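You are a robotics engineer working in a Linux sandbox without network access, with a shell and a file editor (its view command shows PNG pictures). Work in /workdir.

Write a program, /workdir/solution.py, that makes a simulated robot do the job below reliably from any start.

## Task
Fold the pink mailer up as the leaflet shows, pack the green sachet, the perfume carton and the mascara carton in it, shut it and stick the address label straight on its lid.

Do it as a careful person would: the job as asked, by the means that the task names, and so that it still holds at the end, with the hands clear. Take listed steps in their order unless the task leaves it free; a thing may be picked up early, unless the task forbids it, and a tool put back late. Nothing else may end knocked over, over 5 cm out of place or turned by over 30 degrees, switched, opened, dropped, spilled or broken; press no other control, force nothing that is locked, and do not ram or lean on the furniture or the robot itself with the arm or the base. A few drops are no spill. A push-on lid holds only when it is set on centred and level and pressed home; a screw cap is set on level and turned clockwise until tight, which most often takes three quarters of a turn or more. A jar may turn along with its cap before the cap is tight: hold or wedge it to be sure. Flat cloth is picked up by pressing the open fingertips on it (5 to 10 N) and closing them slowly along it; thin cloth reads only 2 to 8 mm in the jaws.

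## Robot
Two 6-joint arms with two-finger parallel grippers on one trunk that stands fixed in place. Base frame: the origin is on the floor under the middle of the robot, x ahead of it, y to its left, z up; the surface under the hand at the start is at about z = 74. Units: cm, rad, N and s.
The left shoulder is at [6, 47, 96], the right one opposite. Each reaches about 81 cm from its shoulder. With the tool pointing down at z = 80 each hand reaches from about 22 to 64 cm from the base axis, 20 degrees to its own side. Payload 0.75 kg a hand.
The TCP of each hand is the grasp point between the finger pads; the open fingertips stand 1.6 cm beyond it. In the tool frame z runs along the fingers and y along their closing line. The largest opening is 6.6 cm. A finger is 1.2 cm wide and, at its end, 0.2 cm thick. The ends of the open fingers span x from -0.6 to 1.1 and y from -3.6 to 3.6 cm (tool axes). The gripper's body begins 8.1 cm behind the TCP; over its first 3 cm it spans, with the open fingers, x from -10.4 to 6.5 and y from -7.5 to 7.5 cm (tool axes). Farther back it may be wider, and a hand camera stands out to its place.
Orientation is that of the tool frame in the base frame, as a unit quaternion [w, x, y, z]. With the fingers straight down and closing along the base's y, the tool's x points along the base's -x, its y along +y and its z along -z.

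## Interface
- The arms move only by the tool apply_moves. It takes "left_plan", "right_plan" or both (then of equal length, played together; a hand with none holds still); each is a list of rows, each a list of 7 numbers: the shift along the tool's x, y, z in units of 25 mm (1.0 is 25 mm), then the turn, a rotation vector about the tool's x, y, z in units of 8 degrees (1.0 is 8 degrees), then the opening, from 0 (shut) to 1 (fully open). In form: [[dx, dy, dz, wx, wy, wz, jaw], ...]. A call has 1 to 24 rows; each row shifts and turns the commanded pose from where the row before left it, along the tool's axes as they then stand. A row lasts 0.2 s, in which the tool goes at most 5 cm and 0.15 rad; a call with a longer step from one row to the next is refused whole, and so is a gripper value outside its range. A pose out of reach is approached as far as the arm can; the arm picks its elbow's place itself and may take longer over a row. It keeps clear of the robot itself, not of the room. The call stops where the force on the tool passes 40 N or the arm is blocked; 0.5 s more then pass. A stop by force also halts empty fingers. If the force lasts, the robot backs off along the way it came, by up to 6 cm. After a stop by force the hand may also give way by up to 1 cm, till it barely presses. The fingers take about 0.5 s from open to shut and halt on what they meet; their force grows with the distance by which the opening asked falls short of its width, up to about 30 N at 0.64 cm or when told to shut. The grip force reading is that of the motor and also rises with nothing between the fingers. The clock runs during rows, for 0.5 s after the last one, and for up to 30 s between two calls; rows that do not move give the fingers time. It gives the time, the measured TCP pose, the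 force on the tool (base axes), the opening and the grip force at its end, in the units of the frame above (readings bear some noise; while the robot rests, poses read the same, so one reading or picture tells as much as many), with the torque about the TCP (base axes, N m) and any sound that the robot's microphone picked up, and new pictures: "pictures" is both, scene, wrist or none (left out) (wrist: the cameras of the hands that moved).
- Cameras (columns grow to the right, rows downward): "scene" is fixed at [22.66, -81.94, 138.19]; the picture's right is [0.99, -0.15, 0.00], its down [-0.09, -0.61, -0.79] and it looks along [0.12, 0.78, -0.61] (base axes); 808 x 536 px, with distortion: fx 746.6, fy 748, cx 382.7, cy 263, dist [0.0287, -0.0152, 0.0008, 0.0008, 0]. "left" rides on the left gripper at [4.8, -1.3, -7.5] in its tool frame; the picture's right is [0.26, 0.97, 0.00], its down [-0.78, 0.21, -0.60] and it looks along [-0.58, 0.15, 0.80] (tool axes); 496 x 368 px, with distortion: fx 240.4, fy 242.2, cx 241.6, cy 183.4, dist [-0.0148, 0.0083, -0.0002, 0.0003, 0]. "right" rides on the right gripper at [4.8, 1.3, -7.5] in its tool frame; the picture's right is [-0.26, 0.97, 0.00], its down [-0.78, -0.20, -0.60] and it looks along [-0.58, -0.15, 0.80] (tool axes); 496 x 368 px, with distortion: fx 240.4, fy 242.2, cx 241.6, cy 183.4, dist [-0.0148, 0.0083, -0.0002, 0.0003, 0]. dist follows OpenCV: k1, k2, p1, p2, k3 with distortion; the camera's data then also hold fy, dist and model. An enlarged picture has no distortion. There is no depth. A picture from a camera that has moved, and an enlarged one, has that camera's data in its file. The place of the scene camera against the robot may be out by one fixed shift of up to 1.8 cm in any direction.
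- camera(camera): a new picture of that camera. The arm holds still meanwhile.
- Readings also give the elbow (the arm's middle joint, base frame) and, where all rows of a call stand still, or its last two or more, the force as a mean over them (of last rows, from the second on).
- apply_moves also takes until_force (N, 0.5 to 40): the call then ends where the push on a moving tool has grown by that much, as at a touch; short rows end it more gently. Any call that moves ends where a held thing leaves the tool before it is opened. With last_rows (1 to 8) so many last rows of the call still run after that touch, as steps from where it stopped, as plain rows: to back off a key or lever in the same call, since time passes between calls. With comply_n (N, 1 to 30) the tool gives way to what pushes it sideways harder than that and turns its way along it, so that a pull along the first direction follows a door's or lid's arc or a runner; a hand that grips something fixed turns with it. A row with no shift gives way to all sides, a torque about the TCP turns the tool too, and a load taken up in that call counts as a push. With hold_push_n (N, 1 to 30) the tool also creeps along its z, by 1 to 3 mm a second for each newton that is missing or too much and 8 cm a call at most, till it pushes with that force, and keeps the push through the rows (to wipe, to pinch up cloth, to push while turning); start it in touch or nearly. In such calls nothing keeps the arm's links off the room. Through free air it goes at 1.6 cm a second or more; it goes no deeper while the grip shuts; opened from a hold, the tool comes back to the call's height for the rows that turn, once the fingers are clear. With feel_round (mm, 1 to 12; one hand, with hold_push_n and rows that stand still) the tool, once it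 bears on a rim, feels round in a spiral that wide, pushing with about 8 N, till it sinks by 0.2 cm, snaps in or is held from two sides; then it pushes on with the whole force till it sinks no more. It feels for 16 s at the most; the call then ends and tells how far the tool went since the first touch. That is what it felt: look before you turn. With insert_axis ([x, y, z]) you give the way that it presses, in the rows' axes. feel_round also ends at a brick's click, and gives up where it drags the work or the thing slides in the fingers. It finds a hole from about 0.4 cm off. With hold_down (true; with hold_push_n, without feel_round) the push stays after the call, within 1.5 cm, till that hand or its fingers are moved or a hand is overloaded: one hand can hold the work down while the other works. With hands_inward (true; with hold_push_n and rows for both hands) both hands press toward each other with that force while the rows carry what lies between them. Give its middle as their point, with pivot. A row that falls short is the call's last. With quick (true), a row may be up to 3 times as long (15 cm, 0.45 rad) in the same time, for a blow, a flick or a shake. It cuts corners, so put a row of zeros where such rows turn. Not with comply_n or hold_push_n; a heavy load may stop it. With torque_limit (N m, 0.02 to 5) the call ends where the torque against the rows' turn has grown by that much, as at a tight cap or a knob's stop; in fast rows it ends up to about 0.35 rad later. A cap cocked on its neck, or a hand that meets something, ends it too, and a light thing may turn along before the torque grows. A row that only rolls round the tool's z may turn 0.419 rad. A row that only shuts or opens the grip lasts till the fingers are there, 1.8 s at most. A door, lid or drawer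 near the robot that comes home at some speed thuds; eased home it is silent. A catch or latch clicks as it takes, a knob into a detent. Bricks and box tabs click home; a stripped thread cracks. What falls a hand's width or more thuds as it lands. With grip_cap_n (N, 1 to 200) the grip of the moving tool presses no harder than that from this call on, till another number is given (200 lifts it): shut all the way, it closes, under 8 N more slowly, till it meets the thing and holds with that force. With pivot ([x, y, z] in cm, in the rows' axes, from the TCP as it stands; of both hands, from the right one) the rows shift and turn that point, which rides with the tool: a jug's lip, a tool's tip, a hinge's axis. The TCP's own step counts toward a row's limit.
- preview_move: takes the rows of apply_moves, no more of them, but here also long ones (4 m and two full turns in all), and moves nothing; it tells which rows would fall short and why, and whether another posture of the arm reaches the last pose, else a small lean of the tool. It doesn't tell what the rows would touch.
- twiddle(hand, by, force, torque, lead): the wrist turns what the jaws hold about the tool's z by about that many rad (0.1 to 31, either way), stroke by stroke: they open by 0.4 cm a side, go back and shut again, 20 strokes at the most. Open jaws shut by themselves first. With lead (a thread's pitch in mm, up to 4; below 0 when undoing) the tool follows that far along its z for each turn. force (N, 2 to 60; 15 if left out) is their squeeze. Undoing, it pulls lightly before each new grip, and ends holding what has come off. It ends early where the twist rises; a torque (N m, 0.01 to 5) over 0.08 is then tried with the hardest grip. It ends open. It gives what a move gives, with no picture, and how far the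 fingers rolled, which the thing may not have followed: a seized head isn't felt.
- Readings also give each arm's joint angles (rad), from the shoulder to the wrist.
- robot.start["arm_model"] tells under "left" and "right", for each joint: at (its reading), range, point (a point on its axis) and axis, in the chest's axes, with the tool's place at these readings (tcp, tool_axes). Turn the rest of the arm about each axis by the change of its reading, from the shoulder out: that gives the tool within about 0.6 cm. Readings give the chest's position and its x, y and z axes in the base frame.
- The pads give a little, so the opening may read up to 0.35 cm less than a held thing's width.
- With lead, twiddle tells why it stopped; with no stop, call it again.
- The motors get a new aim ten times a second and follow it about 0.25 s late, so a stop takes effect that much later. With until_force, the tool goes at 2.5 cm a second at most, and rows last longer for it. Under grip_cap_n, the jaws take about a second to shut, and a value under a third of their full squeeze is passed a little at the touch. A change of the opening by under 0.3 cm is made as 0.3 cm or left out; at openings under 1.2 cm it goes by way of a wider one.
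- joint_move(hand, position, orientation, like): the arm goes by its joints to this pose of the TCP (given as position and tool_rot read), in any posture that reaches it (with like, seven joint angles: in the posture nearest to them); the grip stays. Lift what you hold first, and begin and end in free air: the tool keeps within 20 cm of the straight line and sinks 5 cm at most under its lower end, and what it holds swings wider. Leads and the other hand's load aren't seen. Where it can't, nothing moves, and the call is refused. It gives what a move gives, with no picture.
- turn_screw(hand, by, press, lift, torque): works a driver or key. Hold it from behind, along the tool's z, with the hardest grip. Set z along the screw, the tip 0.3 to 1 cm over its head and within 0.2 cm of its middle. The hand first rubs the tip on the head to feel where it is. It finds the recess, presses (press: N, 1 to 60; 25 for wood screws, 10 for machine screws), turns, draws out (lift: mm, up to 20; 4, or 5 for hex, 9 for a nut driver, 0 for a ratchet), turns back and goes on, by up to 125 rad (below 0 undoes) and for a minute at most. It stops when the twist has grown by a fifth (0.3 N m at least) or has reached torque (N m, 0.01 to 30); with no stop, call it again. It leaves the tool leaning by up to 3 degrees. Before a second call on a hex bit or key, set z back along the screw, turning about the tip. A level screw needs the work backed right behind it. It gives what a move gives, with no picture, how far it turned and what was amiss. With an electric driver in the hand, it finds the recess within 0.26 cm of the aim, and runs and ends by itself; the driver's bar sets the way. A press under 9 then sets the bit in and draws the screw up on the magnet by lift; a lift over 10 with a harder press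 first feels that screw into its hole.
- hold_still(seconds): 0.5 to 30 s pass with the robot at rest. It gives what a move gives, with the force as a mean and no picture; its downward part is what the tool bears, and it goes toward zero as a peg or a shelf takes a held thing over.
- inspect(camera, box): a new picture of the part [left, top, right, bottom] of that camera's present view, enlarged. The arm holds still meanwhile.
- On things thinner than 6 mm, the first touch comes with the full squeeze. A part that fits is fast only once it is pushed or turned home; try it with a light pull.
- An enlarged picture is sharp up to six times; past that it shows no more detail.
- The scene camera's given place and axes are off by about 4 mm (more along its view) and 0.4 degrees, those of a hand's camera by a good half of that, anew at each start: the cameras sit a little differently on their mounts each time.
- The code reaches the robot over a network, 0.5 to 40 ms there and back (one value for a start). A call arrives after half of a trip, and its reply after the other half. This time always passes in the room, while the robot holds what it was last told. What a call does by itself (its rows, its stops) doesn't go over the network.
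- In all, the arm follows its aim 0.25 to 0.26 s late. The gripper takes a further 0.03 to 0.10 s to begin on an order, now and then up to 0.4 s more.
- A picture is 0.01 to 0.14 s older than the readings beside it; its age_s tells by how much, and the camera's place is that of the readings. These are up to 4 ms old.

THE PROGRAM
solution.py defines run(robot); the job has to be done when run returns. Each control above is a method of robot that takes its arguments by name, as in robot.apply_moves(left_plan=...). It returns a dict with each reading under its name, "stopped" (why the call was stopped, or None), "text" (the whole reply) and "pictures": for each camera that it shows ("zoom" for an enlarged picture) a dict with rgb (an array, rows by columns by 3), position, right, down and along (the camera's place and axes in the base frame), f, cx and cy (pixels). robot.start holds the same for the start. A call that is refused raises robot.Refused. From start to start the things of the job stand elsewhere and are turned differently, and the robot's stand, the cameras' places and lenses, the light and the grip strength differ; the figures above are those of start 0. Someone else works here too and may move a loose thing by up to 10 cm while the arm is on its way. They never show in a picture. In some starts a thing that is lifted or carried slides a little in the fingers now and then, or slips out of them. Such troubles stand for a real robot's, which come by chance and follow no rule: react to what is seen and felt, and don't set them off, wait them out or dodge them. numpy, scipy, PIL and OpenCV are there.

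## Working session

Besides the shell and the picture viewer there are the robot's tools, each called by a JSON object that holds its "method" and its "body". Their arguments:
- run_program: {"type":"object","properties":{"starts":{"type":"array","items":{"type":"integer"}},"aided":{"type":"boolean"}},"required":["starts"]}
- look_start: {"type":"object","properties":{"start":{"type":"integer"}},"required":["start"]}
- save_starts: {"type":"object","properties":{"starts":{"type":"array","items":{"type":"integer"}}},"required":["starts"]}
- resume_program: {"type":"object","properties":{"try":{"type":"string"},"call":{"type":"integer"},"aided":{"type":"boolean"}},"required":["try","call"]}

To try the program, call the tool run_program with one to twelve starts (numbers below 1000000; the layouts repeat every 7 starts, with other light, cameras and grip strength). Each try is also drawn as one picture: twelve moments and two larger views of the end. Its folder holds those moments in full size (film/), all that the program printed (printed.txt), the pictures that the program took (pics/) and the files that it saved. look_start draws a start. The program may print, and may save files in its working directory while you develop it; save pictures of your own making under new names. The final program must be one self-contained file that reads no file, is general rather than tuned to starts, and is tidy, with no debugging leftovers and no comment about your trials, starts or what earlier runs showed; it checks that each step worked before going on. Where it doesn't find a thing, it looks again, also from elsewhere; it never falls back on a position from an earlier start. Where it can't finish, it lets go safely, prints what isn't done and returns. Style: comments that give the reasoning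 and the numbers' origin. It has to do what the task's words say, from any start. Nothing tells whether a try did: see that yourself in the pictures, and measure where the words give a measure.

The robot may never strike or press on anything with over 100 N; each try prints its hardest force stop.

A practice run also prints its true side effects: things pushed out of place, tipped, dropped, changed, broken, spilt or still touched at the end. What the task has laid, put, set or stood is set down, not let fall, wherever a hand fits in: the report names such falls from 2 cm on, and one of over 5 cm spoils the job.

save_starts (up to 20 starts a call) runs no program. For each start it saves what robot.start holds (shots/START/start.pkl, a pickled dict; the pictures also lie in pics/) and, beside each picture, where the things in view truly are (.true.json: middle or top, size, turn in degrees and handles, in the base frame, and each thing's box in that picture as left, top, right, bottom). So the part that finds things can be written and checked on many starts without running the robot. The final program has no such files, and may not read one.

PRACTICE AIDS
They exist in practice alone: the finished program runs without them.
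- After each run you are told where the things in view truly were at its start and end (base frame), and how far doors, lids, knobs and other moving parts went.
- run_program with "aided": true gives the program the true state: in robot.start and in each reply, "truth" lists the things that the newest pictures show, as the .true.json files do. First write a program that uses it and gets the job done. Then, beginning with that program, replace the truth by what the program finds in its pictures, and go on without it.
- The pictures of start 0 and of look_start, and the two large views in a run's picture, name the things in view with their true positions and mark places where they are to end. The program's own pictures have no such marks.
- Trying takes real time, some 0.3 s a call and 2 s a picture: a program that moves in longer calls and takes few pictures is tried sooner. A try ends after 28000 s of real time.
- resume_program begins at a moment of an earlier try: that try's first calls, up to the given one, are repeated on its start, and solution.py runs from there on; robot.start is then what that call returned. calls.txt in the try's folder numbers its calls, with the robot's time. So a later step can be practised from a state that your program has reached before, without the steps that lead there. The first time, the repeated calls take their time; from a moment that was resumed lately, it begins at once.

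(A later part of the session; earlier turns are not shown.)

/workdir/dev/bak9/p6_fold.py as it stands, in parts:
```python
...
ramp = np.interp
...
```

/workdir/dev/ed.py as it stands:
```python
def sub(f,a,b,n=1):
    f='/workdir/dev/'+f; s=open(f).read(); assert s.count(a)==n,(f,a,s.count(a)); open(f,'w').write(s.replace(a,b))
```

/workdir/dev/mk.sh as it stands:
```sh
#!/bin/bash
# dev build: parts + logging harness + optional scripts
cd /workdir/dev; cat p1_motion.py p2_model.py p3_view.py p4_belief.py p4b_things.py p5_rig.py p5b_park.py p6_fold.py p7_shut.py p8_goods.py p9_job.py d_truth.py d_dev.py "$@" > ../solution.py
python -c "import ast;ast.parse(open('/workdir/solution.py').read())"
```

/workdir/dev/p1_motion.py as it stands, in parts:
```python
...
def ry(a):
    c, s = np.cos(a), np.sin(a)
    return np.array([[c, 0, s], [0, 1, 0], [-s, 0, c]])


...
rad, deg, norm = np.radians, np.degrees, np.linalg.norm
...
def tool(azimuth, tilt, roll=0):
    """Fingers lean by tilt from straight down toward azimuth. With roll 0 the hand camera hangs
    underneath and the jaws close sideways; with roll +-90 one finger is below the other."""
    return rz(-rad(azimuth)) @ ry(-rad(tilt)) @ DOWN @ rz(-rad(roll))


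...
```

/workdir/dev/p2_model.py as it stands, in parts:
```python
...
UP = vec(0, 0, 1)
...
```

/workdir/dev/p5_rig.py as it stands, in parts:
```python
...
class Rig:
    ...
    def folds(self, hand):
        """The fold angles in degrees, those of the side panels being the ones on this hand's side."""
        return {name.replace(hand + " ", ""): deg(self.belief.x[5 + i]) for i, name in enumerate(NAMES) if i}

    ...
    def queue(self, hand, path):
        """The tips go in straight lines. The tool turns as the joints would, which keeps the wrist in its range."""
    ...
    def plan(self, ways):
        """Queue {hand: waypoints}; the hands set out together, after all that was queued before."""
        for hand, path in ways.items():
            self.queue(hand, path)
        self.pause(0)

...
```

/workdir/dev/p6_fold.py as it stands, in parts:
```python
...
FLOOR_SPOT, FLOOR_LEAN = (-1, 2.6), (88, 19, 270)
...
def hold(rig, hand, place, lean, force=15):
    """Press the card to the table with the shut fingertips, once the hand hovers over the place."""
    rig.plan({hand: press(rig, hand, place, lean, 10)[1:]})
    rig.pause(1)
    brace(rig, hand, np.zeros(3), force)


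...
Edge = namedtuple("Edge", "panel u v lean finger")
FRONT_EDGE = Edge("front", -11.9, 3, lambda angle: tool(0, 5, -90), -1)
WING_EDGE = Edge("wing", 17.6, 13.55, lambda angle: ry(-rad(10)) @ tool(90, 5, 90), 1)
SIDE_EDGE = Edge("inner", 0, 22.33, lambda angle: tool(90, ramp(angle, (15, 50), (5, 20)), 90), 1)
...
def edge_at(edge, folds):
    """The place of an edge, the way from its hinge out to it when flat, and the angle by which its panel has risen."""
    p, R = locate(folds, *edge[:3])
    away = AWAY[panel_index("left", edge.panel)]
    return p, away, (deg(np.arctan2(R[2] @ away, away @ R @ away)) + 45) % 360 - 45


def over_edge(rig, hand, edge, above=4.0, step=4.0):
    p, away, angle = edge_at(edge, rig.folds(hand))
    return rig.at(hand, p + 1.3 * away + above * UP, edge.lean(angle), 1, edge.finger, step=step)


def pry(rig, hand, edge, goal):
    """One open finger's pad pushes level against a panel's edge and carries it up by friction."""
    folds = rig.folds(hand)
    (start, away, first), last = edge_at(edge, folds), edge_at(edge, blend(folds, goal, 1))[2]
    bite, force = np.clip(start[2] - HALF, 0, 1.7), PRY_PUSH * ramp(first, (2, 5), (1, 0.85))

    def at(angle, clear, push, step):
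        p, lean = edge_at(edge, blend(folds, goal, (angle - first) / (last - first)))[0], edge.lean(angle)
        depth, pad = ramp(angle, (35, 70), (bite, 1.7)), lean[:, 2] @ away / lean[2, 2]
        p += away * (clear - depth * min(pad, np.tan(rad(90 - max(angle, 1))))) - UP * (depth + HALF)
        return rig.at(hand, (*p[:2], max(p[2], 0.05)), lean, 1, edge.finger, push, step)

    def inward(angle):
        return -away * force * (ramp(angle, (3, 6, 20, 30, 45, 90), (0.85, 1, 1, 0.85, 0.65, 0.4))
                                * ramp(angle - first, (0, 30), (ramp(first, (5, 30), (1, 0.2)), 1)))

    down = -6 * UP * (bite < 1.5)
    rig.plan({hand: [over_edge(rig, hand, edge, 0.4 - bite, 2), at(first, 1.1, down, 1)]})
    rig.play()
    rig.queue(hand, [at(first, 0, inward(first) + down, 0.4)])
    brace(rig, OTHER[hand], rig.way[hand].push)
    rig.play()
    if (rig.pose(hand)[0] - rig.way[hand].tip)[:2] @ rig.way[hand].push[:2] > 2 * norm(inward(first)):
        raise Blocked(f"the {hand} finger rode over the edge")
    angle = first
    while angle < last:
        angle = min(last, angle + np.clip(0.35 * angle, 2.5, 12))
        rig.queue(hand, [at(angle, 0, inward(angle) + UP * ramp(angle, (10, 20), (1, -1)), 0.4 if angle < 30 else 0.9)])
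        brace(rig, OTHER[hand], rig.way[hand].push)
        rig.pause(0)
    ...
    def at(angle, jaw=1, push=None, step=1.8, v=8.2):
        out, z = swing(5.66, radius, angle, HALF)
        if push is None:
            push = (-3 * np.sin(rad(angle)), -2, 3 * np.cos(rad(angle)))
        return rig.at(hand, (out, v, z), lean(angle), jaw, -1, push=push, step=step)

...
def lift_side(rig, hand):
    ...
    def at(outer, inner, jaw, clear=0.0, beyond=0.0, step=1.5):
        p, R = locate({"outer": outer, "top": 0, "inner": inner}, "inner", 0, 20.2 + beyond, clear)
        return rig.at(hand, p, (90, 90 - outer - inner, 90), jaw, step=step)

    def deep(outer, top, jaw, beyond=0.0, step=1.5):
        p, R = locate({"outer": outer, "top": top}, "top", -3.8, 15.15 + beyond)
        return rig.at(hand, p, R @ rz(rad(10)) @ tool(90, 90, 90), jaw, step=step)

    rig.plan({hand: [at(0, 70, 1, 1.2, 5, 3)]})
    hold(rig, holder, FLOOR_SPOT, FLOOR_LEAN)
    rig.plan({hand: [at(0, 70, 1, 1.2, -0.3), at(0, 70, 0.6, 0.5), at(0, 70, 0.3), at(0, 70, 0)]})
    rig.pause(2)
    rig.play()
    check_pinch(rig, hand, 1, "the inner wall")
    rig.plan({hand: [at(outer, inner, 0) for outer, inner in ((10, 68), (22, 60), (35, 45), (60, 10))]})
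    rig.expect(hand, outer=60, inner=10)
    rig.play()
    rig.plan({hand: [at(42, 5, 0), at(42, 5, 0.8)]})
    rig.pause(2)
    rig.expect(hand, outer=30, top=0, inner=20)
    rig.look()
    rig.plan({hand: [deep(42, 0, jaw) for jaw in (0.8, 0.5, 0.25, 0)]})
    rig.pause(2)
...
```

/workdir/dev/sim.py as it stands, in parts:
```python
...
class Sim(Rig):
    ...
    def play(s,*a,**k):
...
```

```bash
cd /workdir/dev; cat > _e.py <<'EOF'
from ed import sub
f='p6_fold.py'
sub(f,'''    down = -6 * UP * (bite < 1.5)
    rig.plan({hand: [over_edge(rig, hand, edge, 0.4 - bite, 2), at(first, 1.1, down, 1)]})
    rig.play()
    rig.queue(hand, [at(first, 0, inward(first) + down, 0.4)])
''','''    down = -6 * UP * (bite < 1.5)
    rig.plan({hand: [over_edge(rig, hand, edge, 0.4 - bite, 2), at(first, 1.1, down, 1)]})
    rig.play()
    down *= ramp(rig.last[hand + "_wrist_force"][2], (3, 9), (2.2, 1))     # friction in the joints may have kept it off the table
    rig.queue(hand, [at(first, 1.1, down, 1), at(first, 0, inward(first) + down, 0.4)])
''')
sub(f,'''WING_EDGE = Edge("wing", 17.6, 13.55, lambda angle: ry(-rad(10)) @ tool(90, 5, 90), 1)''',
'''WING_EDGE = Edge("wing", 17.4, 13.55, lambda angle: ry(-rad(ramp(angle, (5, 30), (13, 20)))) @ tool(90, 5, 90), 1)''')
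sub(f,'''    rig.plan({hand: [at(0, 70, 1, 1.2, 5, 3)]})
    hold(rig, holder, FLOOR_SPOT, FLOOR_LEAN)
    rig.plan({hand: [at(0, 70, 1, 1.2, -0.3), at(0, 70, 0.6, 0.5), at(0, 70, 0.3), at(0, 70, 0)]})
''','''    folds = rig.folds(hand)
    risen = np.clip(folds["outer"], 0, 28)
    start = partial(at, risen, np.clip(edge_at(SIDE_EDGE, folds)[2] + 28, 52, 70) - risen)
    rig.plan({hand: [start(1, 1.2, 5, 3)]})
    hold(rig, holder, FLOOR_SPOT, FLOOR_LEAN)
    rig.plan({hand: [start(1, 1.2, -0.3), start(0.6, 0.5), start(0.3), start(0)]})
''')
sub(f,'''((10, 68), (22, 60), (35, 45), (60, 10))]})''','''((max(risen, 10), 76), (28, 58), (42, 38), (60, 10))]})''')
EOF
python _e.py; cat chk.sh; for l in 0 5; do ./chk.sh $l 1 4 2>&1 | tail -25; done
```

```text
#!/bin/bash
# chk.sh layout firstjob lastjob
cd /workdir/dev; python sim.py "$@" 2>&1 | sed -E 's/ \[[lr] fin-[A-Za-z]{1,4} (0\.[0-9]|-0\.[0-4])@[0-9]+\]//g' | grep -v 'rows [0-9]*$' | cut -c1-300
pry:123<lift_edge rows 25 [r fin-Ri -1.2@0]
lift_side:356<fold_side rows 14 [r q5 0.7@6] [r brkt-Rw 0.4@12] [r fin-Ri -0.8@12] [r rail-F 0.6@13]
lift_side:360<fold_side rows 4 [r rail-Ri -1.2@0] [r fin-Ro -0.6@0] [r fin-Rt -0.6@0] [r fin-Ri -1.3@0]
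lift_side:365<fold_side rows 8 [r fin-Ri -0.6@0]
raise_side:376<fold_side rows 15 [r q5 0.7@10]
raise_side:383<fold_side rows 8 [r fin-Ri -0.6@0]
roll_side:396<fold_side rows 8 [l rail-cmd 0.7@2]
p:86<lock_side rows 7 [r brkt-Lid 0.6@6] [r brkt-Flap 0.3@0] [r brkt-Rw 0.7@6]
p:86<lock_side rows 4 [r brkt-Lid 0.6@0] [r brkt-Rw 0.7@0]
p:86<lock_side rows 5 [r rail-F 0.2@4] [r cube-F 0.7@4] [r brkt-Lid 0.5@4] [r brkt-Rw 0.6@2] [r fin-Ro -0.8@2] [r fin-Rt -0.8@2] [r fin-Ri -0.6@0]
p:86<lock_side rows 9 [r rail-F 0.2@0] [r brkt-Lid 0.5@2] [r brkt-Flap 0.8@4] [r brkt-Rw 0.6@2]
== 3 lock the right side wall t 318
park:32<withdraw rows 49 [l rail-Lw 0.2@16] [r cube-Lid -0.0@20] [r rail-Ro -0.0@20] [r rail-Rt -0.1@20] [r rail-Ri -0.1@20] [r rail-Rfe 0.2@20]
pry:123<lift_edge rows 25 [l fin-Li -1.2@0]
lift_side:356<fold_side rows 15 [l q5 0.6@6] [l brkt-Lw -0.5@12] [l fin-Li -0.8@12] [l rail-F 0.6@14]
lift_side:360<fold_side rows 4 [l rail-Li -1.2@0] [l brkt-Lw 0.0@0] [l fin-Lo -0.6@0] [l fin-Lt -0.6@0] [l fin-Li -1.3@0]
lift_side:365<fold_side rows 8 [l fin-Li -0.6@0]
raise_side:383<fold_side rows 8 [l fin-Li -0.6@0]
roll_side:394<fold_side rows 11 [l q5 0.7@4]
roll_side:396<fold_side rows 8 [l rail-cmd 0.6@2]
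p:86<lock_side rows 7 [l brkt-Lid 0.6@6] [l brkt-Flap 0.3@0] [l brkt-Lw 0.7@6]
p:86<lock_side rows 4 [l brkt-Lid 0.6@2] [l brkt-Lw 0.7@2]
p:86<lock_side rows 5 [l rail-F 0.2@4] [l cube-F 0.7@4] [l brkt-Lid 0.5@2] [l brkt-Lw 0.6@2] [l fin-Lo -0.8@2] [l fin-Lt -0.8@2] [l fin-Li -0.6@0]
p:86<lock_side rows 9 [l rail-F 0.2@0] [l brkt-Lid 0.5@2] [l brkt-Flap 0.8@4] [l brkt-Lw 0.6@2]
== 4 lock the left side wall t 406
pry:123<lift_edge rows 25 [r fin-Ri -1.2@0]
lift_side:356<fold_side rows 14 [r q5 0.7@6] [r brkt-Rw 0.4@12] [r fin-Ri -0.8@12] [r rail-F 0.6@13]
lift_side:360<fold_side rows 4 [r rail-Ri -1.2@0] [r fin-Ro -0.6@0] [r fin-Rt -0.6@0] [r fin-Ri -1.3@0]
lift_side:365<fold_side rows 8 [r fin-Ri -0.6@0]
raise_side:376<fold_side rows 15 [r q5 0.7@10]
raise_side:383<fold_side rows 8 [r fin-Ri -0.6@0]
roll_side:396<fold_side rows 8 [l rail-cmd 0.7@2]
p:86<lock_side rows 7 [r brkt-Lid 0.6@6] [r brkt-Flap 0.3@0] [r brkt-Rw 0.7@6]
p:86<lock_side rows 4 [r brkt-Lid 0.6@0] [r brkt-Rw 0.7@0]
p:86<lock_side rows 5 [r rail-F 0.2@4] [r cube-F 0.7@4] [r brkt-Lid 0.5@4] [r brkt-Rw 0.6@2] [r fin-Ro -0.8@2] [r fin-Rt -0.8@2] [r fin-Ri -0.6@0]
p:86<lock_side rows 9 [r rail-F 0.2@0] [r brkt-Lid 0.5@2] [r brkt-Flap 0.8@4] [r brkt-Rw 0.6@2]
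== 3 lock the right side wall t 317
park:32<withdraw rows 49 [l rail-Lw 0.2@16] [r cube-Lid -0.0@20] [r rail-Ro -0.0@20] [r rail-Rt -0.1@20] [r rail-Ri -0.1@20] [r rail-Rfe 0.2@20]
pry:123<lift_edge rows 25 [l fin-Li -1.2@0]
lift_side:356<fold_side rows 15 [l q5 0.6@6] [l brkt-Lw -0.5@12] [l fin-Li -0.8@12] [l rail-F 0.6@14]
lift_side:360<fold_side rows 4 [l rail-Li -1.2@0] [l brkt-Lw 0.0@0] [l fin-Lo -0.6@0] [l fin-Lt -0.6@0] [l fin-Li -1.3@0]
lift_side:365<fold_side rows 8 [l fin-Li -0.6@0]
raise_side:383<fold_side rows 8 [l fin-Li -0.6@0]
roll_side:394<fold_side rows 11 [l q5 0.7@4]
roll_side:396<fold_side rows 8 [l rail-cmd 0.6@2]
p:86<lock_side rows 7 [l brkt-Lid 0.6@6] [l brkt-Flap 0.3@0] [l brkt-Lw 0.7@6]
p:86<lock_side rows 4 [l brkt-Lid 0.6@2] [l brkt-Lw 0.7@2]
p:86<lock_side rows 5 [l rail-F 0.2@4] [l cube-F 0.7@4] [l brkt-Lid 0.5@2] [l brkt-Lw 0.6@2] [l fin-Lo -0.8@2] [l fin-Lt -0.8@2] [l fin-Li -0.6@0]
p:86<lock_side rows 9 [l rail-F 0.2@0] [l brkt-Lid 0.5@2] [l brkt-Flap 0.8@4] [l brkt-Lw 0.6@2]
== 4 lock the left side wall t 406
```

```bash
cd /workdir/dev; ./chk.sh 0 1 2 2>&1 | tail -22; ./mk.sh
```

```text
raise_back:215<achieve rows 4 [l rail-Lw 0.5@2] [l fin-Lid -0.5@2] [l fin-Lw -1.0@3]
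raise_back:215<achieve rows 2 [l rail-Lw 0.6@0] [l fin-Lid -0.5@0] [l fin-Lw -1.3@1]
raise_back:220<achieve rows 11 [l rail-Lw 0.4@10] [l fin-Lw -1.3@8]
park:32<withdraw rows 32 [l rail-Lw 0.4@0]
pry:109<raise_front rows 9 [r rail-Rw 0.7@4]
pry:113<raise_front rows 4 [l brkt-cmd 0.6@3] [r rail-Rw 0.7@2]
pry:123<raise_front rows 17 [l brkt-cmd 0.3@0] [r rail-Rw 0.7@6]
raise_front:245<achieve rows 5 [l brkt-cmd 0.6@4] [r rail-Rw 0.7@0]
park:32<withdraw rows 29 [r rail-Rw 0.7@0]
== 1 raise the front and back walls t 139
fold_ear:280<fold_ears rows 15 [l rail-Lw 0.3@14] [l brkt-Lw 0.3@14]
fold_ear:284<fold_ears rows 6 [l rail-Lw 0.6@0] [l fin-Lbe -0.5@0]
fold_ear:277<fold_ears rows 7 [l q46 0.1@6]
fold_ear:280<fold_ears rows 14 [l q46 0.2@0]
fold_ear:284<fold_ears rows 6 [l fin-Lfe -0.5@0]
fold_ear:284<fold_ears rows 6 [r fin-Rbe -0.6@0]
fold_ear:277<fold_ears rows 7 [r q46 0.2@6]
fold_ear:280<fold_ears rows 14 [r q46 0.3@0]
fold_ear:284<fold_ears rows 6 [r fin-Rfe -0.6@0]
straighten:312<achieve rows 21 [r fin-Rw -0.6@16] [r rail-Flap 0.3@14]
park:32<withdraw rows 30 [r fin-Rw -0.6@0]
== 2 fold the ears in t 231
```

{"method": "run_program", "body": {"starts": [110,111,112,113,114,115,116], "aided": true}}

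```text
start 110: the program ran to its end; ended at 718 s after 264 calls; force stops 2, the hardest at 40 N; side effects: none; picture: runs/065_start110/film.png
truly, at the start (base frame, cm): pink mailer middle [36.6, 3.9, 74.1], turned -123.0 degrees; green sachet middle [45.9, -33.4, 78.4], turned -95.0 degrees; pink mailer inside top [36.9, 3.7, 74.3], turned -123.0 degrees; perfume carton middle [38.5, -32.7, 77.2], turned -92.0 degrees; mascara carton middle [31.0, -32.0, 77.2], turned -86.0 degrees; address label middle [43.8, 37.4, 81.5], turned -104.0 degrees; pink mailer right back ear middle [37.7, -10.5, 74.1], turned to 0.0 degrees (shut 90.0, open 0.0); pink mailer right lid wing middle [45.7, -14.4, 74.1], turned to 0.0 degrees (shut 90.0, open 0.0); sample block middle [38.0, -32.7, 75.2], turned -95.0 degrees; pink mailer right inner wall middle [26.1, -12.5, 74.1], turned to 0.0 degrees (shut 90.0, open 0.0); pink mailer front wall middle [29.2, 8.6, 74.1], turned to 0.0 degrees (shut 90.0, open 0.0); pink mailer right wall top middle [28.0, -9.6, 74.1], turned to 0.0 degrees (shut 90.0, open 0.0); pink mailer right outer wall middle [29.9, -6.7, 74.1], turned to -0.0 degrees (shut 90.0, open 0.0); pink mailer left front ear middle [35.5, 18.2, 74.1], turned to -0.0 degrees (shut 90.0, open 0.0); pink mailer left outer wall middle [43.3, 14.4, 74.1], turned to -0.0 degrees (shut 90.0, open 0.0); pink mailer left wall top middle [45.2, 17.3, 74.1], turned to 0.0 degrees (shut 90.0, open 0.0)
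truly, at the end (base frame, cm): address label middle [36.3, 1.9, 80.4], turned -106.0 degrees; pink mailer left wall top middle [39.2, 12.0, 80.5], turned to 84.9 degrees (shut 90.0, open 0.0); pink mailer right wall top middle [33.9, -5.2, 80.5], turned to 81.9 degrees (shut 90.0, open 0.0); label feeder middle [47.7, 36.4, 77.7], turned -104.0 degrees; pink mailer left outer wall middle [39.3, 12.3, 77.3], turned to 89.6 degrees (shut 90.0, open 0.0); pink mailer left inner wall middle [39.1, 11.6, 77.4], turned to 94.4 degrees (shut 90.0, open 0.0); pink mailer left lid wing middle [38.9, 10.7, 78.0], turned to 102.9 degrees (shut 90.0, open 0.0); pink mailer right outer wall middle [33.8, -5.6, 77.3], turned to 89.6 degrees (shut 90.0, open 0.0); pink mailer right inner wall middle [34.0, -4.9, 77.4], turned to 97.4 degrees (shut 90.0, open 0.0); pink mailer right lid wing middle [34.4, -4.0, 78.0], turned to 103.1 degrees (shut 90.0, open 0.0); sample block middle [37.6, -32.7, 75.2], turned -95.0 degrees; pink mailer lid middle [36.6, 3.4, 80.2], turned to 91.5 degrees (shut 90.0, open 0.0); pink mailer front wall middle [31.1, 5.1, 77.3], turned to 89.4 degrees (shut 90.0, open 0.0); pink mailer tuck flap middle [31.4, 5.0, 77.2], turned to 88.1 degrees (shut 90.0, open 0.0); pink mailer back wall middle [41.9, 1.7, 77.3], turned to 90.9 degrees (shut 90.0, open 0.0)
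truly, parts that move: pink mailer right back ear turns from 90 (shut) to 0 (open) degrees: 0 at the start, -11.9 to 155.5 on the way, 89.5 at the end; pink mailer right lid wing turns from 90 (shut) to 0 (open) degrees: 0 at the start, 0 to 172 on the way, 103.1 at the end; pink mailer right inner wall turns from 90 (shut) to 0 (open) degrees: 0 at the start, 0 to 110.6 on the way, 97.4 at the end; pink mailer front wall turns from 90 (shut) to 0 (open) degrees: 0 at the start, 0 to 143.6 on the way, 89.4 at the end; pink mailer right wall top turns from 90 (shut) to 0 (open) degrees: 0 at the start, -1 to 95.3 on the way, 81.9 at the end; pink mailer right outer wall turns from 90 (shut) to 0 (open) degrees: -0 at the start, -0 to 90.7 on the way, 89.6 at the end; pink mailer left front ear turns from 90 (shut) to 0 (open) degrees: -0 at the start, -19.5 to 165 on the way, 89.5 at the end; pink mailer left outer wall turns from 90 (shut) to 0 (open) degrees: -0 at the start, -0 to 90.4 on the way, 89.6 at the end
done: square the blank up 9 30
prying the front panel again: stopped in row 5 (right hand): the force on the tool passed its limit at 40 N (the readings are from after the stop); the commanded pose is now the measured one
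done: raise the front and back walls 60 169
done: fold the ears in 101 274
done: lock the right side wall 132 366
trouble with the left side wall: stopped in row 6 (right hand): the force on the tool passed its limit at 40 N (the readings are from after the stop); the commanded pose is now the measured one
done: lock the left side wall 169 483
done: pack the green sachet 180 515
done: pack the perfume carton 191 542
done: pack the mascara carton 202 571
done: shut the mailer 245 667
the label lies at u, v = 0.2, -1.5 cm on the lid, turned by 1 degrees
done: stick the label on 264 718

start 111: the program ran to its end; ended at 282 s after 101 calls; force stops 2, the hardest at 40 N; side effects: none; picture: runs/065_start111/film.png
truly, at the start (base frame, cm): pink mailer middle [35.6, 2.8, 74.1], turned -103.0 degrees; green sachet middle [46.9, -32.9, 78.4], turned -79.0 degrees; pink mailer inside top [36.0, 2.7, 74.3], turned -103.0 degrees; perfume carton middle [39.6, -34.4, 77.2], turned -76.0 degrees; mascara carton middle [32.2, -35.8, 77.2], turned -70.0 degrees; address label middle [35.5, 40.6, 81.5], turned -120.0 degrees; sample block middle [39.1, -34.5, 75.2], turned -79.0 degrees; pink mailer right inner wall middle [31.2, -16.1, 74.1], turned to 0.0 degrees (shut 90.0, open 0.0); pink mailer right wall top middle [32.0, -12.7, 74.1], turned to 0.0 degrees (shut 90.0, open 0.0); pink mailer right back ear middle [41.5, -10.3, 74.1], turned to 0.0 degrees (shut 90.0, open 0.0); pink mailer left outer wall middle [38.3, 15.0, 74.1], turned to -0.0 degrees (shut 90.0, open 0.0); pink mailer right outer wall middle [32.8, -9.3, 74.1], turned to -0.0 degrees (shut 90.0, open 0.0); pink mailer left front ear middle [29.7, 16.0, 74.1], turned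 to -0.0 degrees (shut 90.0, open 0.0); pink mailer front wall middle [27.0, 4.8, 74.1], turned to 0.0 degrees (shut 90.0, open 0.0); pink mailer left wall top middle [39.1, 18.4, 74.1], turned to 0.0 degrees (shut 90.0, open 0.0); pink mailer left back ear middle [46.6, 12.1, 74.1], turned to 0.0 degrees (shut 90.0, open 0.0)
truly, at the end (base frame, cm): pink mailer middle [41.5, 2.4, 74.1], turned -93.0 degrees; green sachet middle [46.9, -32.9, 78.4], turned -79.0 degrees; pink mailer inside top [41.9, 2.4, 74.3], turned -93.0 degrees; perfume carton middle [39.6, -34.4, 77.2], turned -76.0 degrees; mascara carton middle [32.2, -35.8, 77.2], turned -70.0 degrees; address label middle [35.5, 40.6, 81.5], turned -120.0 degrees; pink mailer right inner wall middle [40.5, -17.0, 74.2], turned to -0.0 degrees (shut 90.0, open 0.0); pink mailer left inner wall middle [42.4, 21.8, 74.2], turned to -0.1 degrees (shut 90.0, open 0.0); pink mailer left lid wing middle [52.1, 12.4, 85.1], turned to 7.5 degrees (shut 90.0, open 0.0); pink mailer right lid wing middle [51.3, -8.6, 85.0], turned to 0.1 degrees (shut 90.0, open 0.0); label feeder middle [39.0, 38.6, 77.7], turned -120.0 degrees; pink mailer left front ear middle [35.9, 14.1, 77.2], turned to 12.2 degrees (shut 90.0, open 0.0); pink mailer right wall top middle [40.7, -13.6, 74.2], turned to 0.2 degrees (shut 90.0, open 0.0); pink mailer left wall top middle [42.3, 18.3, 74.2], turned to 0.1 degrees (shut 90.0, open 0.0); pink mailer right front ear middle [33.9, -8.7, 76.8], turned to -10.3 degrees (shut 90.0, open 0.0); pink mailer right outer wall middle [40.9, -10.1, 74.2], turned to 0.0 degrees (shut 90.0, open 0.0)
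truly, parts that move: pink mailer right inner wall turns from 90 (shut) to 0 (open) degrees: 0 at the start, 0 to 0.1 on the way, -0 at the end; pink mailer right wall top turns from 90 (shut) to 0 (open) degrees: 0 at the start, 0 to 0.7 on the way, 0.2 at the end; pink mailer right back ear turns from 90 (shut) to 0 (open) degrees: 0 at the start, -10.1 to 0.4 on the way, -10 at the end; pink mailer left outer wall turns from 90 (shut) to 0 (open) degrees: -0 at the start, -0.2 to 3.3 on the way, 0.1 at the end; pink mailer right outer wall turns from 90 (shut) to 0 (open) degrees: -0 at the start, -0.1 to 0.6 on the way, 0 at the end; pink mailer left front ear turns from 90 (shut) to 0 (open) degrees: -0 at the start, -25.4 to 66.6 on the way, 12.2 at the end; pink mailer front wall turns from 90 (shut) to 0 (open) degrees: 0 at the start, 0 to 145.7 on the way, 70.5 at the end; pink mailer left wall top turns from 90 (shut) to 0 (open) degrees: 0 at the start, -0.1 to 0.4 on the way, 0.1 at the end
done: square the blank up 8 27
prying the front panel again: stopped in row 5 (right hand): the force on the tool passed its limit at 40 N (the readings are from after the stop); the commanded pose is now the measured one
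trouble with the back wall: stopped in row 19 (left hand): the force on the tool passed its limit at 40 N (the readings are from after the stop); the commanded pose is now the measured one
done: raise the front and back walls 66 199
gave up on the left ears at 101

start 112: the program ran to its end; ended at 682 s after 248 calls; force stops 0; side effects: none; picture: runs/065_start112/film.png
truly, at the start (base frame, cm): pink mailer middle [34.6, -5.7, 74.1], turned -59.0 degrees; green sachet middle [45.7, -35.1, 78.4], turned -89.0 degrees; pink mailer inside top [35.0, -5.5, 74.3], turned -59.0 degrees; perfume carton middle [38.2, -35.3, 77.2], turned -86.0 degrees; mascara carton middle [30.7, -35.4, 77.2], turned -80.0 degrees; address label middle [35.7, 37.3, 81.5], turned -73.0 degrees; pink mailer left back ear middle [36.2, 8.6, 74.1], turned to 0.0 degrees (shut 90.0, open 0.0); pink mailer left outer wall middle [28.2, 5.1, 74.1], turned to -0.0 degrees (shut 90.0, open 0.0); pink mailer left wall top middle [26.4, 8.0, 74.1], turned to 0.0 degrees (shut 90.0, open 0.0); pink mailer left inner wall middle [24.7, 11.0, 74.1], turned to 0.0 degrees (shut 90.0, open 0.0); pink mailer back wall middle [42.2, -1.2, 74.1], turned to -0.0 degrees (shut 90.0, open 0.0); pink mailer left lid wing middle [44.2, 12.3, 74.1], turned to 0.0 degrees (shut 90.0, open 0.0); pink mailer left front ear middle [21.3, -0.3, 74.1], turned to -0.0 degrees (shut 90.0, open 0.0); pink mailer lid middle [49.6, 3.3, 74.1], turned to -0.0 degrees (shut 90.0, open 0.0); pink mailer front wall middle [27.1, -10.2, 74.1], turned to 0.0 degrees (shut 90.0, open 0.0); sample block middle [37.7, -35.3, 75.2], turned -89.0 degrees
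truly, at the end (base frame, cm): pink mailer middle [36.8, 3.3, 74.1], turned -107.0 degrees; address label middle [35.7, 37.3, 81.5], turned -73.0 degrees; label feeder middle [39.6, 38.5, 77.7], turned -73.0 degrees; pink mailer right wall top middle [34.1, -5.3, 80.5], turned to 82.3 degrees (shut 90.0, open 0.0); pink mailer right outer wall middle [34.0, -5.6, 77.3], turned to 89.6 degrees (shut 90.0, open 0.0); pink mailer right lid wing middle [34.6, -4.0, 78.0], turned to 103.1 degrees (shut 90.0, open 0.0); pink mailer right inner wall middle [34.2, -4.9, 77.4], turned to 97.0 degrees (shut 90.0, open 0.0); pink mailer left wall top middle [39.4, 11.9, 80.5], turned to 82.9 degrees (shut 90.0, open 0.0); pink mailer left outer wall middle [39.5, 12.3, 77.3], turned to 89.6 degrees (shut 90.0, open 0.0); pink mailer lid middle [36.8, 3.3, 80.2], turned to 91.5 degrees (shut 90.0, open 0.0); pink mailer left inner wall middle [39.3, 11.6, 77.4], turned to 96.4 degrees (shut 90.0, open 0.0); pink mailer front wall middle [31.3, 5.0, 77.3], turned to 89.4 degrees (shut 90.0, open 0.0); pink mailer tuck flap middle [31.6, 4.9, 77.2], turned to 88.1 degrees (shut 90.0, open 0.0); pink mailer back wall middle [42.1, 1.7, 77.3], turned to 90.9 degrees (shut 90.0, open 0.0); sample block middle [37.5, -35.3, 75.2], turned -90.0 degrees
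truly, parts that move: pink mailer left back ear turns from 90 (shut) to 0 (open) degrees: 0 at the start, -26.1 to 155.8 on the way, 89.5 at the end; pink mailer left outer wall turns from 90 (shut) to 0 (open) degrees: -0 at the start, -0 to 90.4 on the way, 89.6 at the end; pink mailer left wall top turns from 90 (shut) to 0 (open) degrees: 0 at the start, 0 to 97.9 on the way, 82.9 at the end; pink mailer left inner wall turns from 90 (shut) to 0 (open) degrees: 0 at the start, -0.1 to 104.2 on the way, 96.4 at the end; pink mailer back wall turns from 90 (shut) to 0 (open) degrees: -0 at the start, -0 to 127.9 on the way, 90.9 at the end; pink mailer left lid wing turns from 90 (shut) to 0 (open) degrees: 0 at the start, -1.1 to 172 on the way, 102.9 at the end; pink mailer left front ear turns from 90 (shut) to 0 (open) degrees: -0 at the start, -27.9 to 158.4 on the way, 89.5 at the end; pink mailer lid turns from 90 (shut) to 0 (open) degrees: -0 at the start, -2.3 to 91.5 on the way, 91.5 at the end
done: square the blank up 11 40
done: raise the front and back walls 48 154
done: fold the ears in 100 283
done: lock the right side wall 131 376
done: lock the left side wall 162 473
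done: pack the green sachet 173 505
done: pack the perfume carton 184 533
done: pack the mascara carton 197 566
done: shut the mailer 241 666
trouble with sticking the label: a pose was out of reach
stopped while withdrawing: a pose was out of reach
stopped while withdrawing: a pose was out of reach
stopped while withdrawing: a pose was out of reach
gave up on the hands could not be taken clear at 248

start 113: the program ran to its end; ended at 696 s after 253 calls; force stops 0; side effects: none; picture: runs/065_start113/film.png
truly, at the start (base frame, cm): pink mailer middle [35.1, -4.4, 74.1], turned -60.0 degrees; green sachet middle [48.2, -32.6, 78.4], turned -91.0 degrees; pink mailer inside top [35.4, -4.2, 74.3], turned -60.0 degrees; perfume carton middle [40.7, -32.4, 77.2], turned -89.0 degrees; mascara carton middle [33.2, -32.2, 77.2], turned -83.0 degrees; address label middle [39.2, 38.8, 81.5], turned -110.0 degrees; pink mailer left outer wall middle [28.8, 6.4, 74.1], turned to -0.0 degrees (shut 90.0, open 0.0); pink mailer right front ear middle [33.2, -18.7, 74.1], turned to -0.0 degrees (shut 90.0, open 0.0); pink mailer left wall top middle [27.1, 9.5, 74.1], turned to 0.0 degrees (shut 90.0, open 0.0); pink mailer left front ear middle [21.8, 1.3, 74.1], turned to -0.0 degrees (shut 90.0, open 0.0); sample block middle [40.2, -32.4, 75.2], turned -91.0 degrees; pink mailer left inner wall middle [25.4, 12.4, 74.1], turned to 0.0 degrees (shut 90.0, open 0.0); pink mailer right wall top middle [43.0, -18.3, 74.1], turned to 0.0 degrees (shut 90.0, open 0.0); pink mailer right outer wall middle [41.3, -15.2, 74.1], turned to -0.0 degrees (shut 90.0, open 0.0); pink mailer right inner wall middle [44.7, -21.2, 74.1], turned to 0.0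 degrees (shut 90.0, open 0.0); pink mailer left back ear middle [36.9, 9.9, 74.1], turned to 0.0 degrees (shut 90.0, open 0.0)
truly, at the end (base frame, cm): address label middle [37.0, 2.4, 80.4], turned -108.0 degrees; pink mailer left wall top middle [39.5, 12.5, 80.5], turned to 81.6 degrees (shut 90.0, open 0.0); label feeder middle [43.0, 37.4, 77.7], turned -110.0 degrees; pink mailer right wall top middle [34.1, -4.7, 80.5], turned to 81.0 degrees (shut 90.0, open 0.0); pink mailer left outer wall middle [39.6, 12.8, 77.3], turned to 89.6 degrees (shut 90.0, open 0.0); pink mailer left inner wall middle [39.4, 12.2, 77.5], turned to 97.7 degrees (shut 90.0, open 0.0); pink mailer left lid wing middle [39.2, 11.2, 78.0], turned to 102.9 degrees (shut 90.0, open 0.0); pink mailer right outer wall middle [34.0, -5.0, 77.3], turned to 89.6 degrees (shut 90.0, open 0.0); pink mailer right inner wall middle [34.2, -4.3, 77.5], turned to 98.2 degrees (shut 90.0, open 0.0); pink mailer right lid wing middle [34.6, -3.5, 78.0], turned to 103.1 degrees (shut 90.0, open 0.0); pink mailer lid middle [36.8, 3.9, 80.2], turned to 91.5 degrees (shut 90.0, open 0.0); sample block middle [40.0, -32.4, 75.2], turned -92.0 degrees; pink mailer front wall middle [31.4, 5.6, 77.3], turned to 89.4 degrees (shut 90.0, open 0.0); pink mailer tuck flap middle [31.7, 5.5, 77.2], turned to 88.1 degrees (shut 90.0, open 0.0); pink mailer back wall middle [42.1, 2.2, 77.3], turned to 90.9 degrees (shut 90.0, open 0.0)
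truly, parts that move: pink mailer left outer wall turns from 90 (shut) to 0 (open) degrees: -0 at the start, -0.1 to 90.4 on the way, 89.6 at the end; pink mailer right front ear turns from 90 (shut) to 0 (open) degrees: -0 at the start, -27.9 to 161 on the way, 89.5 at the end; pink mailer left wall top turns from 90 (shut) to 0 (open) degrees: 0 at the start, -0.4 to 94.6 on the way, 81.6 at the end; pink mailer left front ear turns from 90 (shut) to 0 (open) degrees: -0 at the start, -11.6 to 159.2 on the way, 89.5 at the end; pink mailer left inner wall turns from 90 (shut) to 0 (open) degrees: 0 at the start, -0.1 to 109.9 on the way, 97.7 at the end; pink mailer right wall top turns from 90 (shut) to 0 (open) degrees: 0 at the start, -1.2 to 93.2 on the way, 81 at the end; pink mailer right outer wall turns from 90 (shut) to 0 (open) degrees: -0 at the start, -0.1 to 90.6 on the way, 89.6 at the end; pink mailer right inner wall turns from 90 (shut) to 0 (open) degrees: 0 at the start, -0.1 to 109.2 on the way, 98.2 at the end
done: square the blank up 11 40
done: raise the front and back walls 52 161
done: fold the ears in 95 266
done: lock the right side wall 125 358
done: lock the left side wall 157 455
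done: pack the green sachet 168 487
done: pack the perfume carton 179 516
done: pack the mascara carton 190 545
done: shut the mailer 234 646
the label lies at u, v = 0.6, -1.4 cm on the lid, turned by 0 degrees
done: stick the label on 253 696

start 114: the program ran to its end; ended at 670 s after 248 calls; force stops 0; side effects: none; picture: runs/065_start114/film.png
truly, at the start (base frame, cm): pink mailer middle [37.0, -1.5, 74.1], turned -85.0 degrees; green sachet middle [46.6, -34.2, 78.4], turned -90.0 degrees; pink mailer inside top [37.4, -1.5, 74.3], turned -85.0 degrees; perfume carton middle [39.1, -34.2, 77.2], turned -87.0 degrees; mascara carton middle [31.6, -34.2, 77.2], turned -81.0 degrees; address label middle [38.8, 37.5, 81.5], turned -105.0 degrees; pink mailer left outer wall middle [35.8, 10.9, 74.1], turned to -0.0 degrees (shut 90.0, open 0.0); pink mailer left front ear middle [27.3, 9.2, 74.1], turned to -0.0 degrees (shut 90.0, open 0.0); pink mailer front wall middle [28.2, -2.3, 74.1], turned to 0.0 degrees (shut 90.0, open 0.0); pink mailer left wall top middle [35.5, 14.4, 74.1], turned to 0.0 degrees (shut 90.0, open 0.0); pink mailer left back ear middle [44.6, 10.7, 74.1], turned to 0.0 degrees (shut 90.0, open 0.0); pink mailer back wall middle [45.7, -0.7, 74.1], turned to -0.0 degrees (shut 90.0, open 0.0); pink mailer left inner wall middle [35.2, 17.8, 74.1], turned to 0.0 degrees (shut 90.0, open 0.0); pink mailer right inner wall middle [38.7, -20.9, 74.1], turned to 0.0 degrees (shut 90.0, open 0.0); sample block middle [38.6, -34.2, 75.2], turned -90.0 degrees; pink mailer right wall top middle [38.4, -17.4, 74.1], turned to 0.0 degrees (shut 90.0, open 0.0)
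truly, at the end (base frame, cm): address label middle [36.7, 2.1, 80.4], turned -105.0 degrees; pink mailer left wall top middle [38.9, 12.2, 80.5], turned to 81.8 degrees (shut 90.0, open 0.0); label feeder middle [42.7, 36.4, 77.7], turned -105.0 degrees; pink mailer right wall top middle [33.9, -5.1, 80.5], turned to 81.7 degrees (shut 90.0, open 0.0); pink mailer left outer wall middle [38.9, 12.6, 77.3], turned to 89.6 degrees (shut 90.0, open 0.0); pink mailer left inner wall middle [38.8, 11.9, 77.4], turned to 97.5 degrees (shut 90.0, open 0.0); pink mailer left lid wing middle [38.6, 10.9, 78.0], turned to 102.9 degrees (shut 90.0, open 0.0); pink mailer right outer wall middle [33.8, -5.4, 77.3], turned to 89.6 degrees (shut 90.0, open 0.0); pink mailer right inner wall middle [34.0, -4.7, 77.4], turned to 97.5 degrees (shut 90.0, open 0.0); pink mailer right lid wing middle [34.4, -3.8, 78.0], turned to 103.1 degrees (shut 90.0, open 0.0); pink mailer lid middle [36.4, 3.6, 80.2], turned to 91.5 degrees (shut 90.0, open 0.0); sample block middle [38.5, -34.2, 75.2], turned -90.0 degrees; pink mailer front wall middle [30.9, 5.1, 77.3], turned to 89.4 degrees (shut 90.0, open 0.0); pink mailer tuck flap middle [31.2, 5.0, 77.2], turned to 88.1 degrees (shut 90.0, open 0.0); pink mailer back wall middle [41.8, 2.0, 77.3], turned to 90.9 degrees (shut 90.0, open 0.0); mailer leaflet middle [78.4, 11.8, 87.3], turned -94.0 degrees
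truly, parts that move: pink mailer left outer wall turns from 90 (shut) to 0 (open) degrees: -0 at the start, -0.1 to 90.4 on the way, 89.6 at the end; pink mailer left front ear turns from 90 (shut) to 0 (open) degrees: -0 at the start, -27.9 to 159.1 on the way, 89.5 at the end; pink mailer front wall turns from 90 (shut) to 0 (open) degrees: 0 at the start, 0 to 146.8 on the way, 89.4 at the end; pink mailer left wall top turns from 90 (shut) to 0 (open) degrees: 0 at the start, 0 to 93.6 on the way, 81.8 at the end; pink mailer left back ear turns from 90 (shut) to 0 (open) degrees: 0 at the start, -27.8 to 153.9 on the way, 89.5 at the end; pink mailer back wall turns from 90 (shut) to 0 (open) degrees: -0 at the start, -0 to 128.6 on the way, 90.9 at the end; pink mailer left inner wall turns from 90 (shut) to 0 (open) degrees: 0 at the start, -0.1 to 104.7 on the way, 97.5 at the end; pink mailer right inner wall turns from 90 (shut) to 0 (open) degrees: 0 at the start, -0.1 to 111.5 on the way, 97.5 at the end
done: square the blank up 8 26
done: raise the front and back walls 46 138
done: fold the ears in 89 242
done: lock the right side wall 119 333
done: lock the left side wall 151 430
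done: pack the green sachet 164 466
done: pack the perfume carton 175 494
done: pack the mascara carton 186 522
done: shut the mailer 229 620
the label lies at u, v = 0.6, -1.3 cm on the lid, turned by 0 degrees
done: stick the label on 248 670

start 115: the program ran to its end; ended at 615 s after 227 calls; force stops 0; side effects: none; picture: runs/065_start115/film.png
truly, at the start (base frame, cm): pink mailer middle [35.9, -0.2, 74.1], turned -84.0 degrees; green sachet middle [50.6, -35.1, 78.4], turned -103.0 degrees; pink mailer inside top [36.3, -0.2, 74.3], turned -84.0 degrees; perfume carton middle [43.3, -33.5, 77.2], turned -100.0 degrees; mascara carton middle [36.0, -31.8, 77.2], turned -94.0 degrees; address label middle [39.7, 38.1, 81.5], turned -116.0 degrees; sample block middle [42.8, -33.3, 75.2], turned -103.0 degrees; pink mailer right inner wall middle [37.8, -19.5, 74.1], turned to 0.0 degrees (shut 90.0, open 0.0); pink mailer right wall top middle [37.5, -16.1, 74.1], turned to 0.0 degrees (shut 90.0, open 0.0); pink mailer right outer wall middle [37.1, -12.6, 74.1], turned to -0.0 degrees (shut 90.0, open 0.0); pink mailer right back ear middle [45.7, -10.8, 74.1], turned to 0.0 degrees (shut 90.0, open 0.0); pink mailer left front ear middle [26.1, 10.4, 74.1], turned to -0.0 degrees (shut 90.0, open 0.0); pink mailer left outer wall middle [34.7, 12.2, 74.1], turned to -0.0 degrees (shut 90.0, open 0.0); pink mailer front wall middle [27.2, -1.1, 74.1], turned to 0.0 degrees (shut 90.0, open 0.0); pink mailer left wall top middle [34.3, 15.7, 74.1], turned to 0.0 degrees (shut 90.0, open 0.0); pink mailer right front ear middle [28.4, -12.5, 74.1], turned to -0.0 degrees (shut 90.0, open 0.0)
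truly, at the end (base frame, cm): pink mailer middle [36.2, 10.0, 74.1], turned -89.0 degrees; green sachet middle [50.6, -35.1, 78.4], turned -103.0 degrees; pink mailer inside top [36.6, 10.0, 74.3], turned -89.0 degrees; perfume carton middle [43.3, -33.5, 77.2], turned -100.0 degrees; mascara carton middle [36.0, -31.8, 77.2], turned -94.0 degrees; address label middle [39.7, 38.1, 81.5], turned -116.0 degrees; pink mailer left lid wing middle [41.1, 20.6, 86.0], turned to 7.4 degrees (shut 90.0, open 0.0); pink mailer left wall top middle [36.0, 19.0, 80.5], turned to 82.2 degrees (shut 90.0, open 0.0); pink mailer left outer wall middle [35.9, 19.3, 77.3], turned to 89.6 degrees (shut 90.0, open 0.0); pink mailer left front ear middle [32.8, 18.9, 77.2], turned to 89.5 degrees (shut 90.0, open 0.0); pink mailer left inner wall middle [36.0, 18.6, 77.4], turned to 97.1 degrees (shut 90.0, open 0.0); pink mailer right lid wing middle [41.8, -0.4, 86.0], turned to 1.2 degrees (shut 90.0, open 0.0); label feeder middle [43.4, 36.4, 77.7], turned -116.0 degrees; pink mailer left back ear middle [39.1, 19.1, 77.1], turned to 89.5 degrees (shut 90.0, open 0.0); pink mailer tuck flap middle [41.4, 10.1, 94.2], turned to 1.3 degrees (shut 90.0, open 0.0); pink mailer right wall top middle [36.4, 1.0, 80.5], turned to 81.6 degrees (shut 90.0, open 0.0)
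truly, parts that move: pink mailer right inner wall turns from 90 (shut) to 0 (open) degrees: 0 at the start, -0.1 to 111.2 on the way, 97.7 at the end; pink mailer right wall top turns from 90 (shut) to 0 (open) degrees: 0 at the start, -0.2 to 89.3 on the way, 81.6 at the end; pink mailer right outer wall turns from 90 (shut) to 0 (open) degrees: -0 at the start, -0 to 90.6 on the way, 89.6 at the end; pink mailer right back ear turns from 90 (shut) to 0 (open) degrees: 0 at the start, -10.8 to 158.7 on the way, 89.5 at the end; pink mailer left front ear turns from 90 (shut) to 0 (open) degrees: -0 at the start, -10.4 to 163.8 on the way, 89.5 at the end; pink mailer left outer wall turns from 90 (shut) to 0 (open) degrees: -0 at the start, -0 to 90.5 on the way, 89.6 at the end; pink mailer front wall turns from 90 (shut) to 0 (open) degrees: 0 at the start, 0 to 145.9 on the way, 89.3 at the end; pink mailer left wall top turns from 90 (shut) to 0 (open) degrees: 0 at the start, 0 to 92.4 on the way, 82.2 at the end
done: square the blank up 8 27
done: raise the front and back walls 45 138
done: fold the ears in 88 243
done: lock the right side wall 119 336
done: lock the left side wall 151 431
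trouble with the green sachet: could not get the fingers round the green sachet
trouble with the green sachet: could not get the fingers round the green sachet
trouble with the green sachet: could not get the fingers round the green sachet
trouble with the green sachet: could not get the fingers round the green sachet
gave up on packing the green sachet at 227

start 116: the program ran to its end; ended at 698 s after 255 calls; force stops 0; side effects: none; picture: runs/065_start116/film.png
truly, at the start (base frame, cm): pink mailer middle [35.2, 2.4, 74.1], turned -67.0 degrees; green sachet middle [48.5, -32.4, 78.4], turned -75.0 degrees; pink mailer inside top [35.6, 2.5, 74.3], turned -67.0 degrees; perfume carton middle [41.2, -34.3, 77.2], turned -73.0 degrees; mascara carton middle [33.9, -36.2, 77.2], turned -67.0 degrees; address label middle [34.3, 39.5, 81.5], turned -99.0 degrees; pink mailer left back ear middle [38.6, 16.4, 74.1], turned to 0.0 degrees (shut 90.0, open 0.0); pink mailer back wall middle [43.3, 5.9, 74.1], turned to -0.0 degrees (shut 90.0, open 0.0); pink mailer left outer wall middle [30.3, 13.8, 74.1], turned to -0.0 degrees (shut 90.0, open 0.0); pink mailer left lid wing middle [47.1, 19.0, 74.1], turned to 0.0 degrees (shut 90.0, open 0.0); sample block middle [40.7, -34.5, 75.2], turned -75.0 degrees; pink mailer left wall top middle [28.9, 17.0, 74.1], turned to 0.0 degrees (shut 90.0, open 0.0); pink mailer lid middle [51.2, 9.3, 74.1], turned to -0.0 degrees (shut 90.0, open 0.0); pink mailer left inner wall middle [27.5, 20.2, 74.1], turned to 0.0 degrees (shut 90.0, open 0.0); pink mailer left front ear middle [22.7, 9.5, 74.1], turned to -0.0 degrees (shut 90.0, open 0.0); pink mailer front wall middle [27.2, -1.1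, 74.1], turned to 0.0 degrees (shut 90.0, open 0.0)
truly, at the end (base frame, cm): address label middle [35.5, 1.6, 80.4], turned -106.0 degrees; pink mailer left wall top middle [38.9, 11.8, 80.5], turned to 82.6 degrees (shut 90.0, open 0.0); pink mailer right wall top middle [33.8, -5.6, 80.5], turned to 81.8 degrees (shut 90.0, open 0.0); label feeder middle [38.3, 38.8, 77.7], turned -99.0 degrees; pink mailer left outer wall middle [38.9, 12.1, 77.3], turned to 89.6 degrees (shut 90.0, open 0.0); pink mailer left inner wall middle [38.7, 11.4, 77.4], turned to 96.7 degrees (shut 90.0, open 0.0); pink mailer left lid wing middle [38.6, 10.4, 78.0], turned to 102.9 degrees (shut 90.0, open 0.0); pink mailer right outer wall middle [33.7, -5.9, 77.3], turned to 89.6 degrees (shut 90.0, open 0.0); pink mailer right inner wall middle [33.9, -5.2, 77.4], turned to 97.5 degrees (shut 90.0, open 0.0); pink mailer right lid wing middle [34.3, -4.3, 78.0], turned to 103.1 degrees (shut 90.0, open 0.0); pink mailer lid middle [36.4, 3.1, 80.2], turned to 91.5 degrees (shut 90.0, open 0.0); sample block middle [40.6, -34.5, 75.2], turned -76.0 degrees; pink mailer front wall middle [30.9, 4.7, 77.3], turned to 89.4 degrees (shut 90.0, open 0.0); pink mailer tuck flap middle [31.2, 4.6, 77.2], turned to 88.1 degrees (shut 90.0, open 0.0); pink mailer back wall middle [41.7, 1.5, 77.3], turned to 90.9 degrees (shut 90.0, open 0.0)
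truly, parts that move: pink mailer left back ear turns from 90 (shut) to 0 (open) degrees: 0 at the start, -27.8 to 154.6 on the way, 89.5 at the end; pink mailer back wall turns from 90 (shut) to 0 (open) degrees: -0 at the start, -0 to 128.5 on the way, 90.9 at the end; pink mailer left outer wall turns from 90 (shut) to 0 (open) degrees: -0 at the start, -0.1 to 90.4 on the way, 89.6 at the end; pink mailer left lid wing turns from 90 (shut) to 0 (open) degrees: 0 at the start, 0 to 172 on the way, 102.9 at the end; pink mailer left wall top turns from 90 (shut) to 0 (open) degrees: 0 at the start, 0 to 94.2 on the way, 82.6 at the end; pink mailer lid turns from 90 (shut) to 0 (open) degrees: -0 at the start, -5.2 to 91.5 on the way, 91.5 at the end; pink mailer left inner wall turns from 90 (shut) to 0 (open) degrees: 0 at the start, -0.2 to 111 on the way, 96.7 at the end; pink mailer left front ear turns from 90 (shut) to 0 (open) degrees: -0 at the start, -27.9 to 155.5 on the way, 89.5 at the end
done: square the blank up 11 39
done: raise the front and back walls 48 152
done: fold the ears in 91 257
done: lock the right side wall 121 352
done: lock the left side wall 152 449
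done: pack the green sachet 163 481
done: pack the perfume carton 174 508
done: pack the mascara carton 191 545
done: shut the mailer 234 643
the label lies at u, v = -0.3, -1.7 cm on the lid, turned by 1 degrees
done: stick the label on 255 698
```

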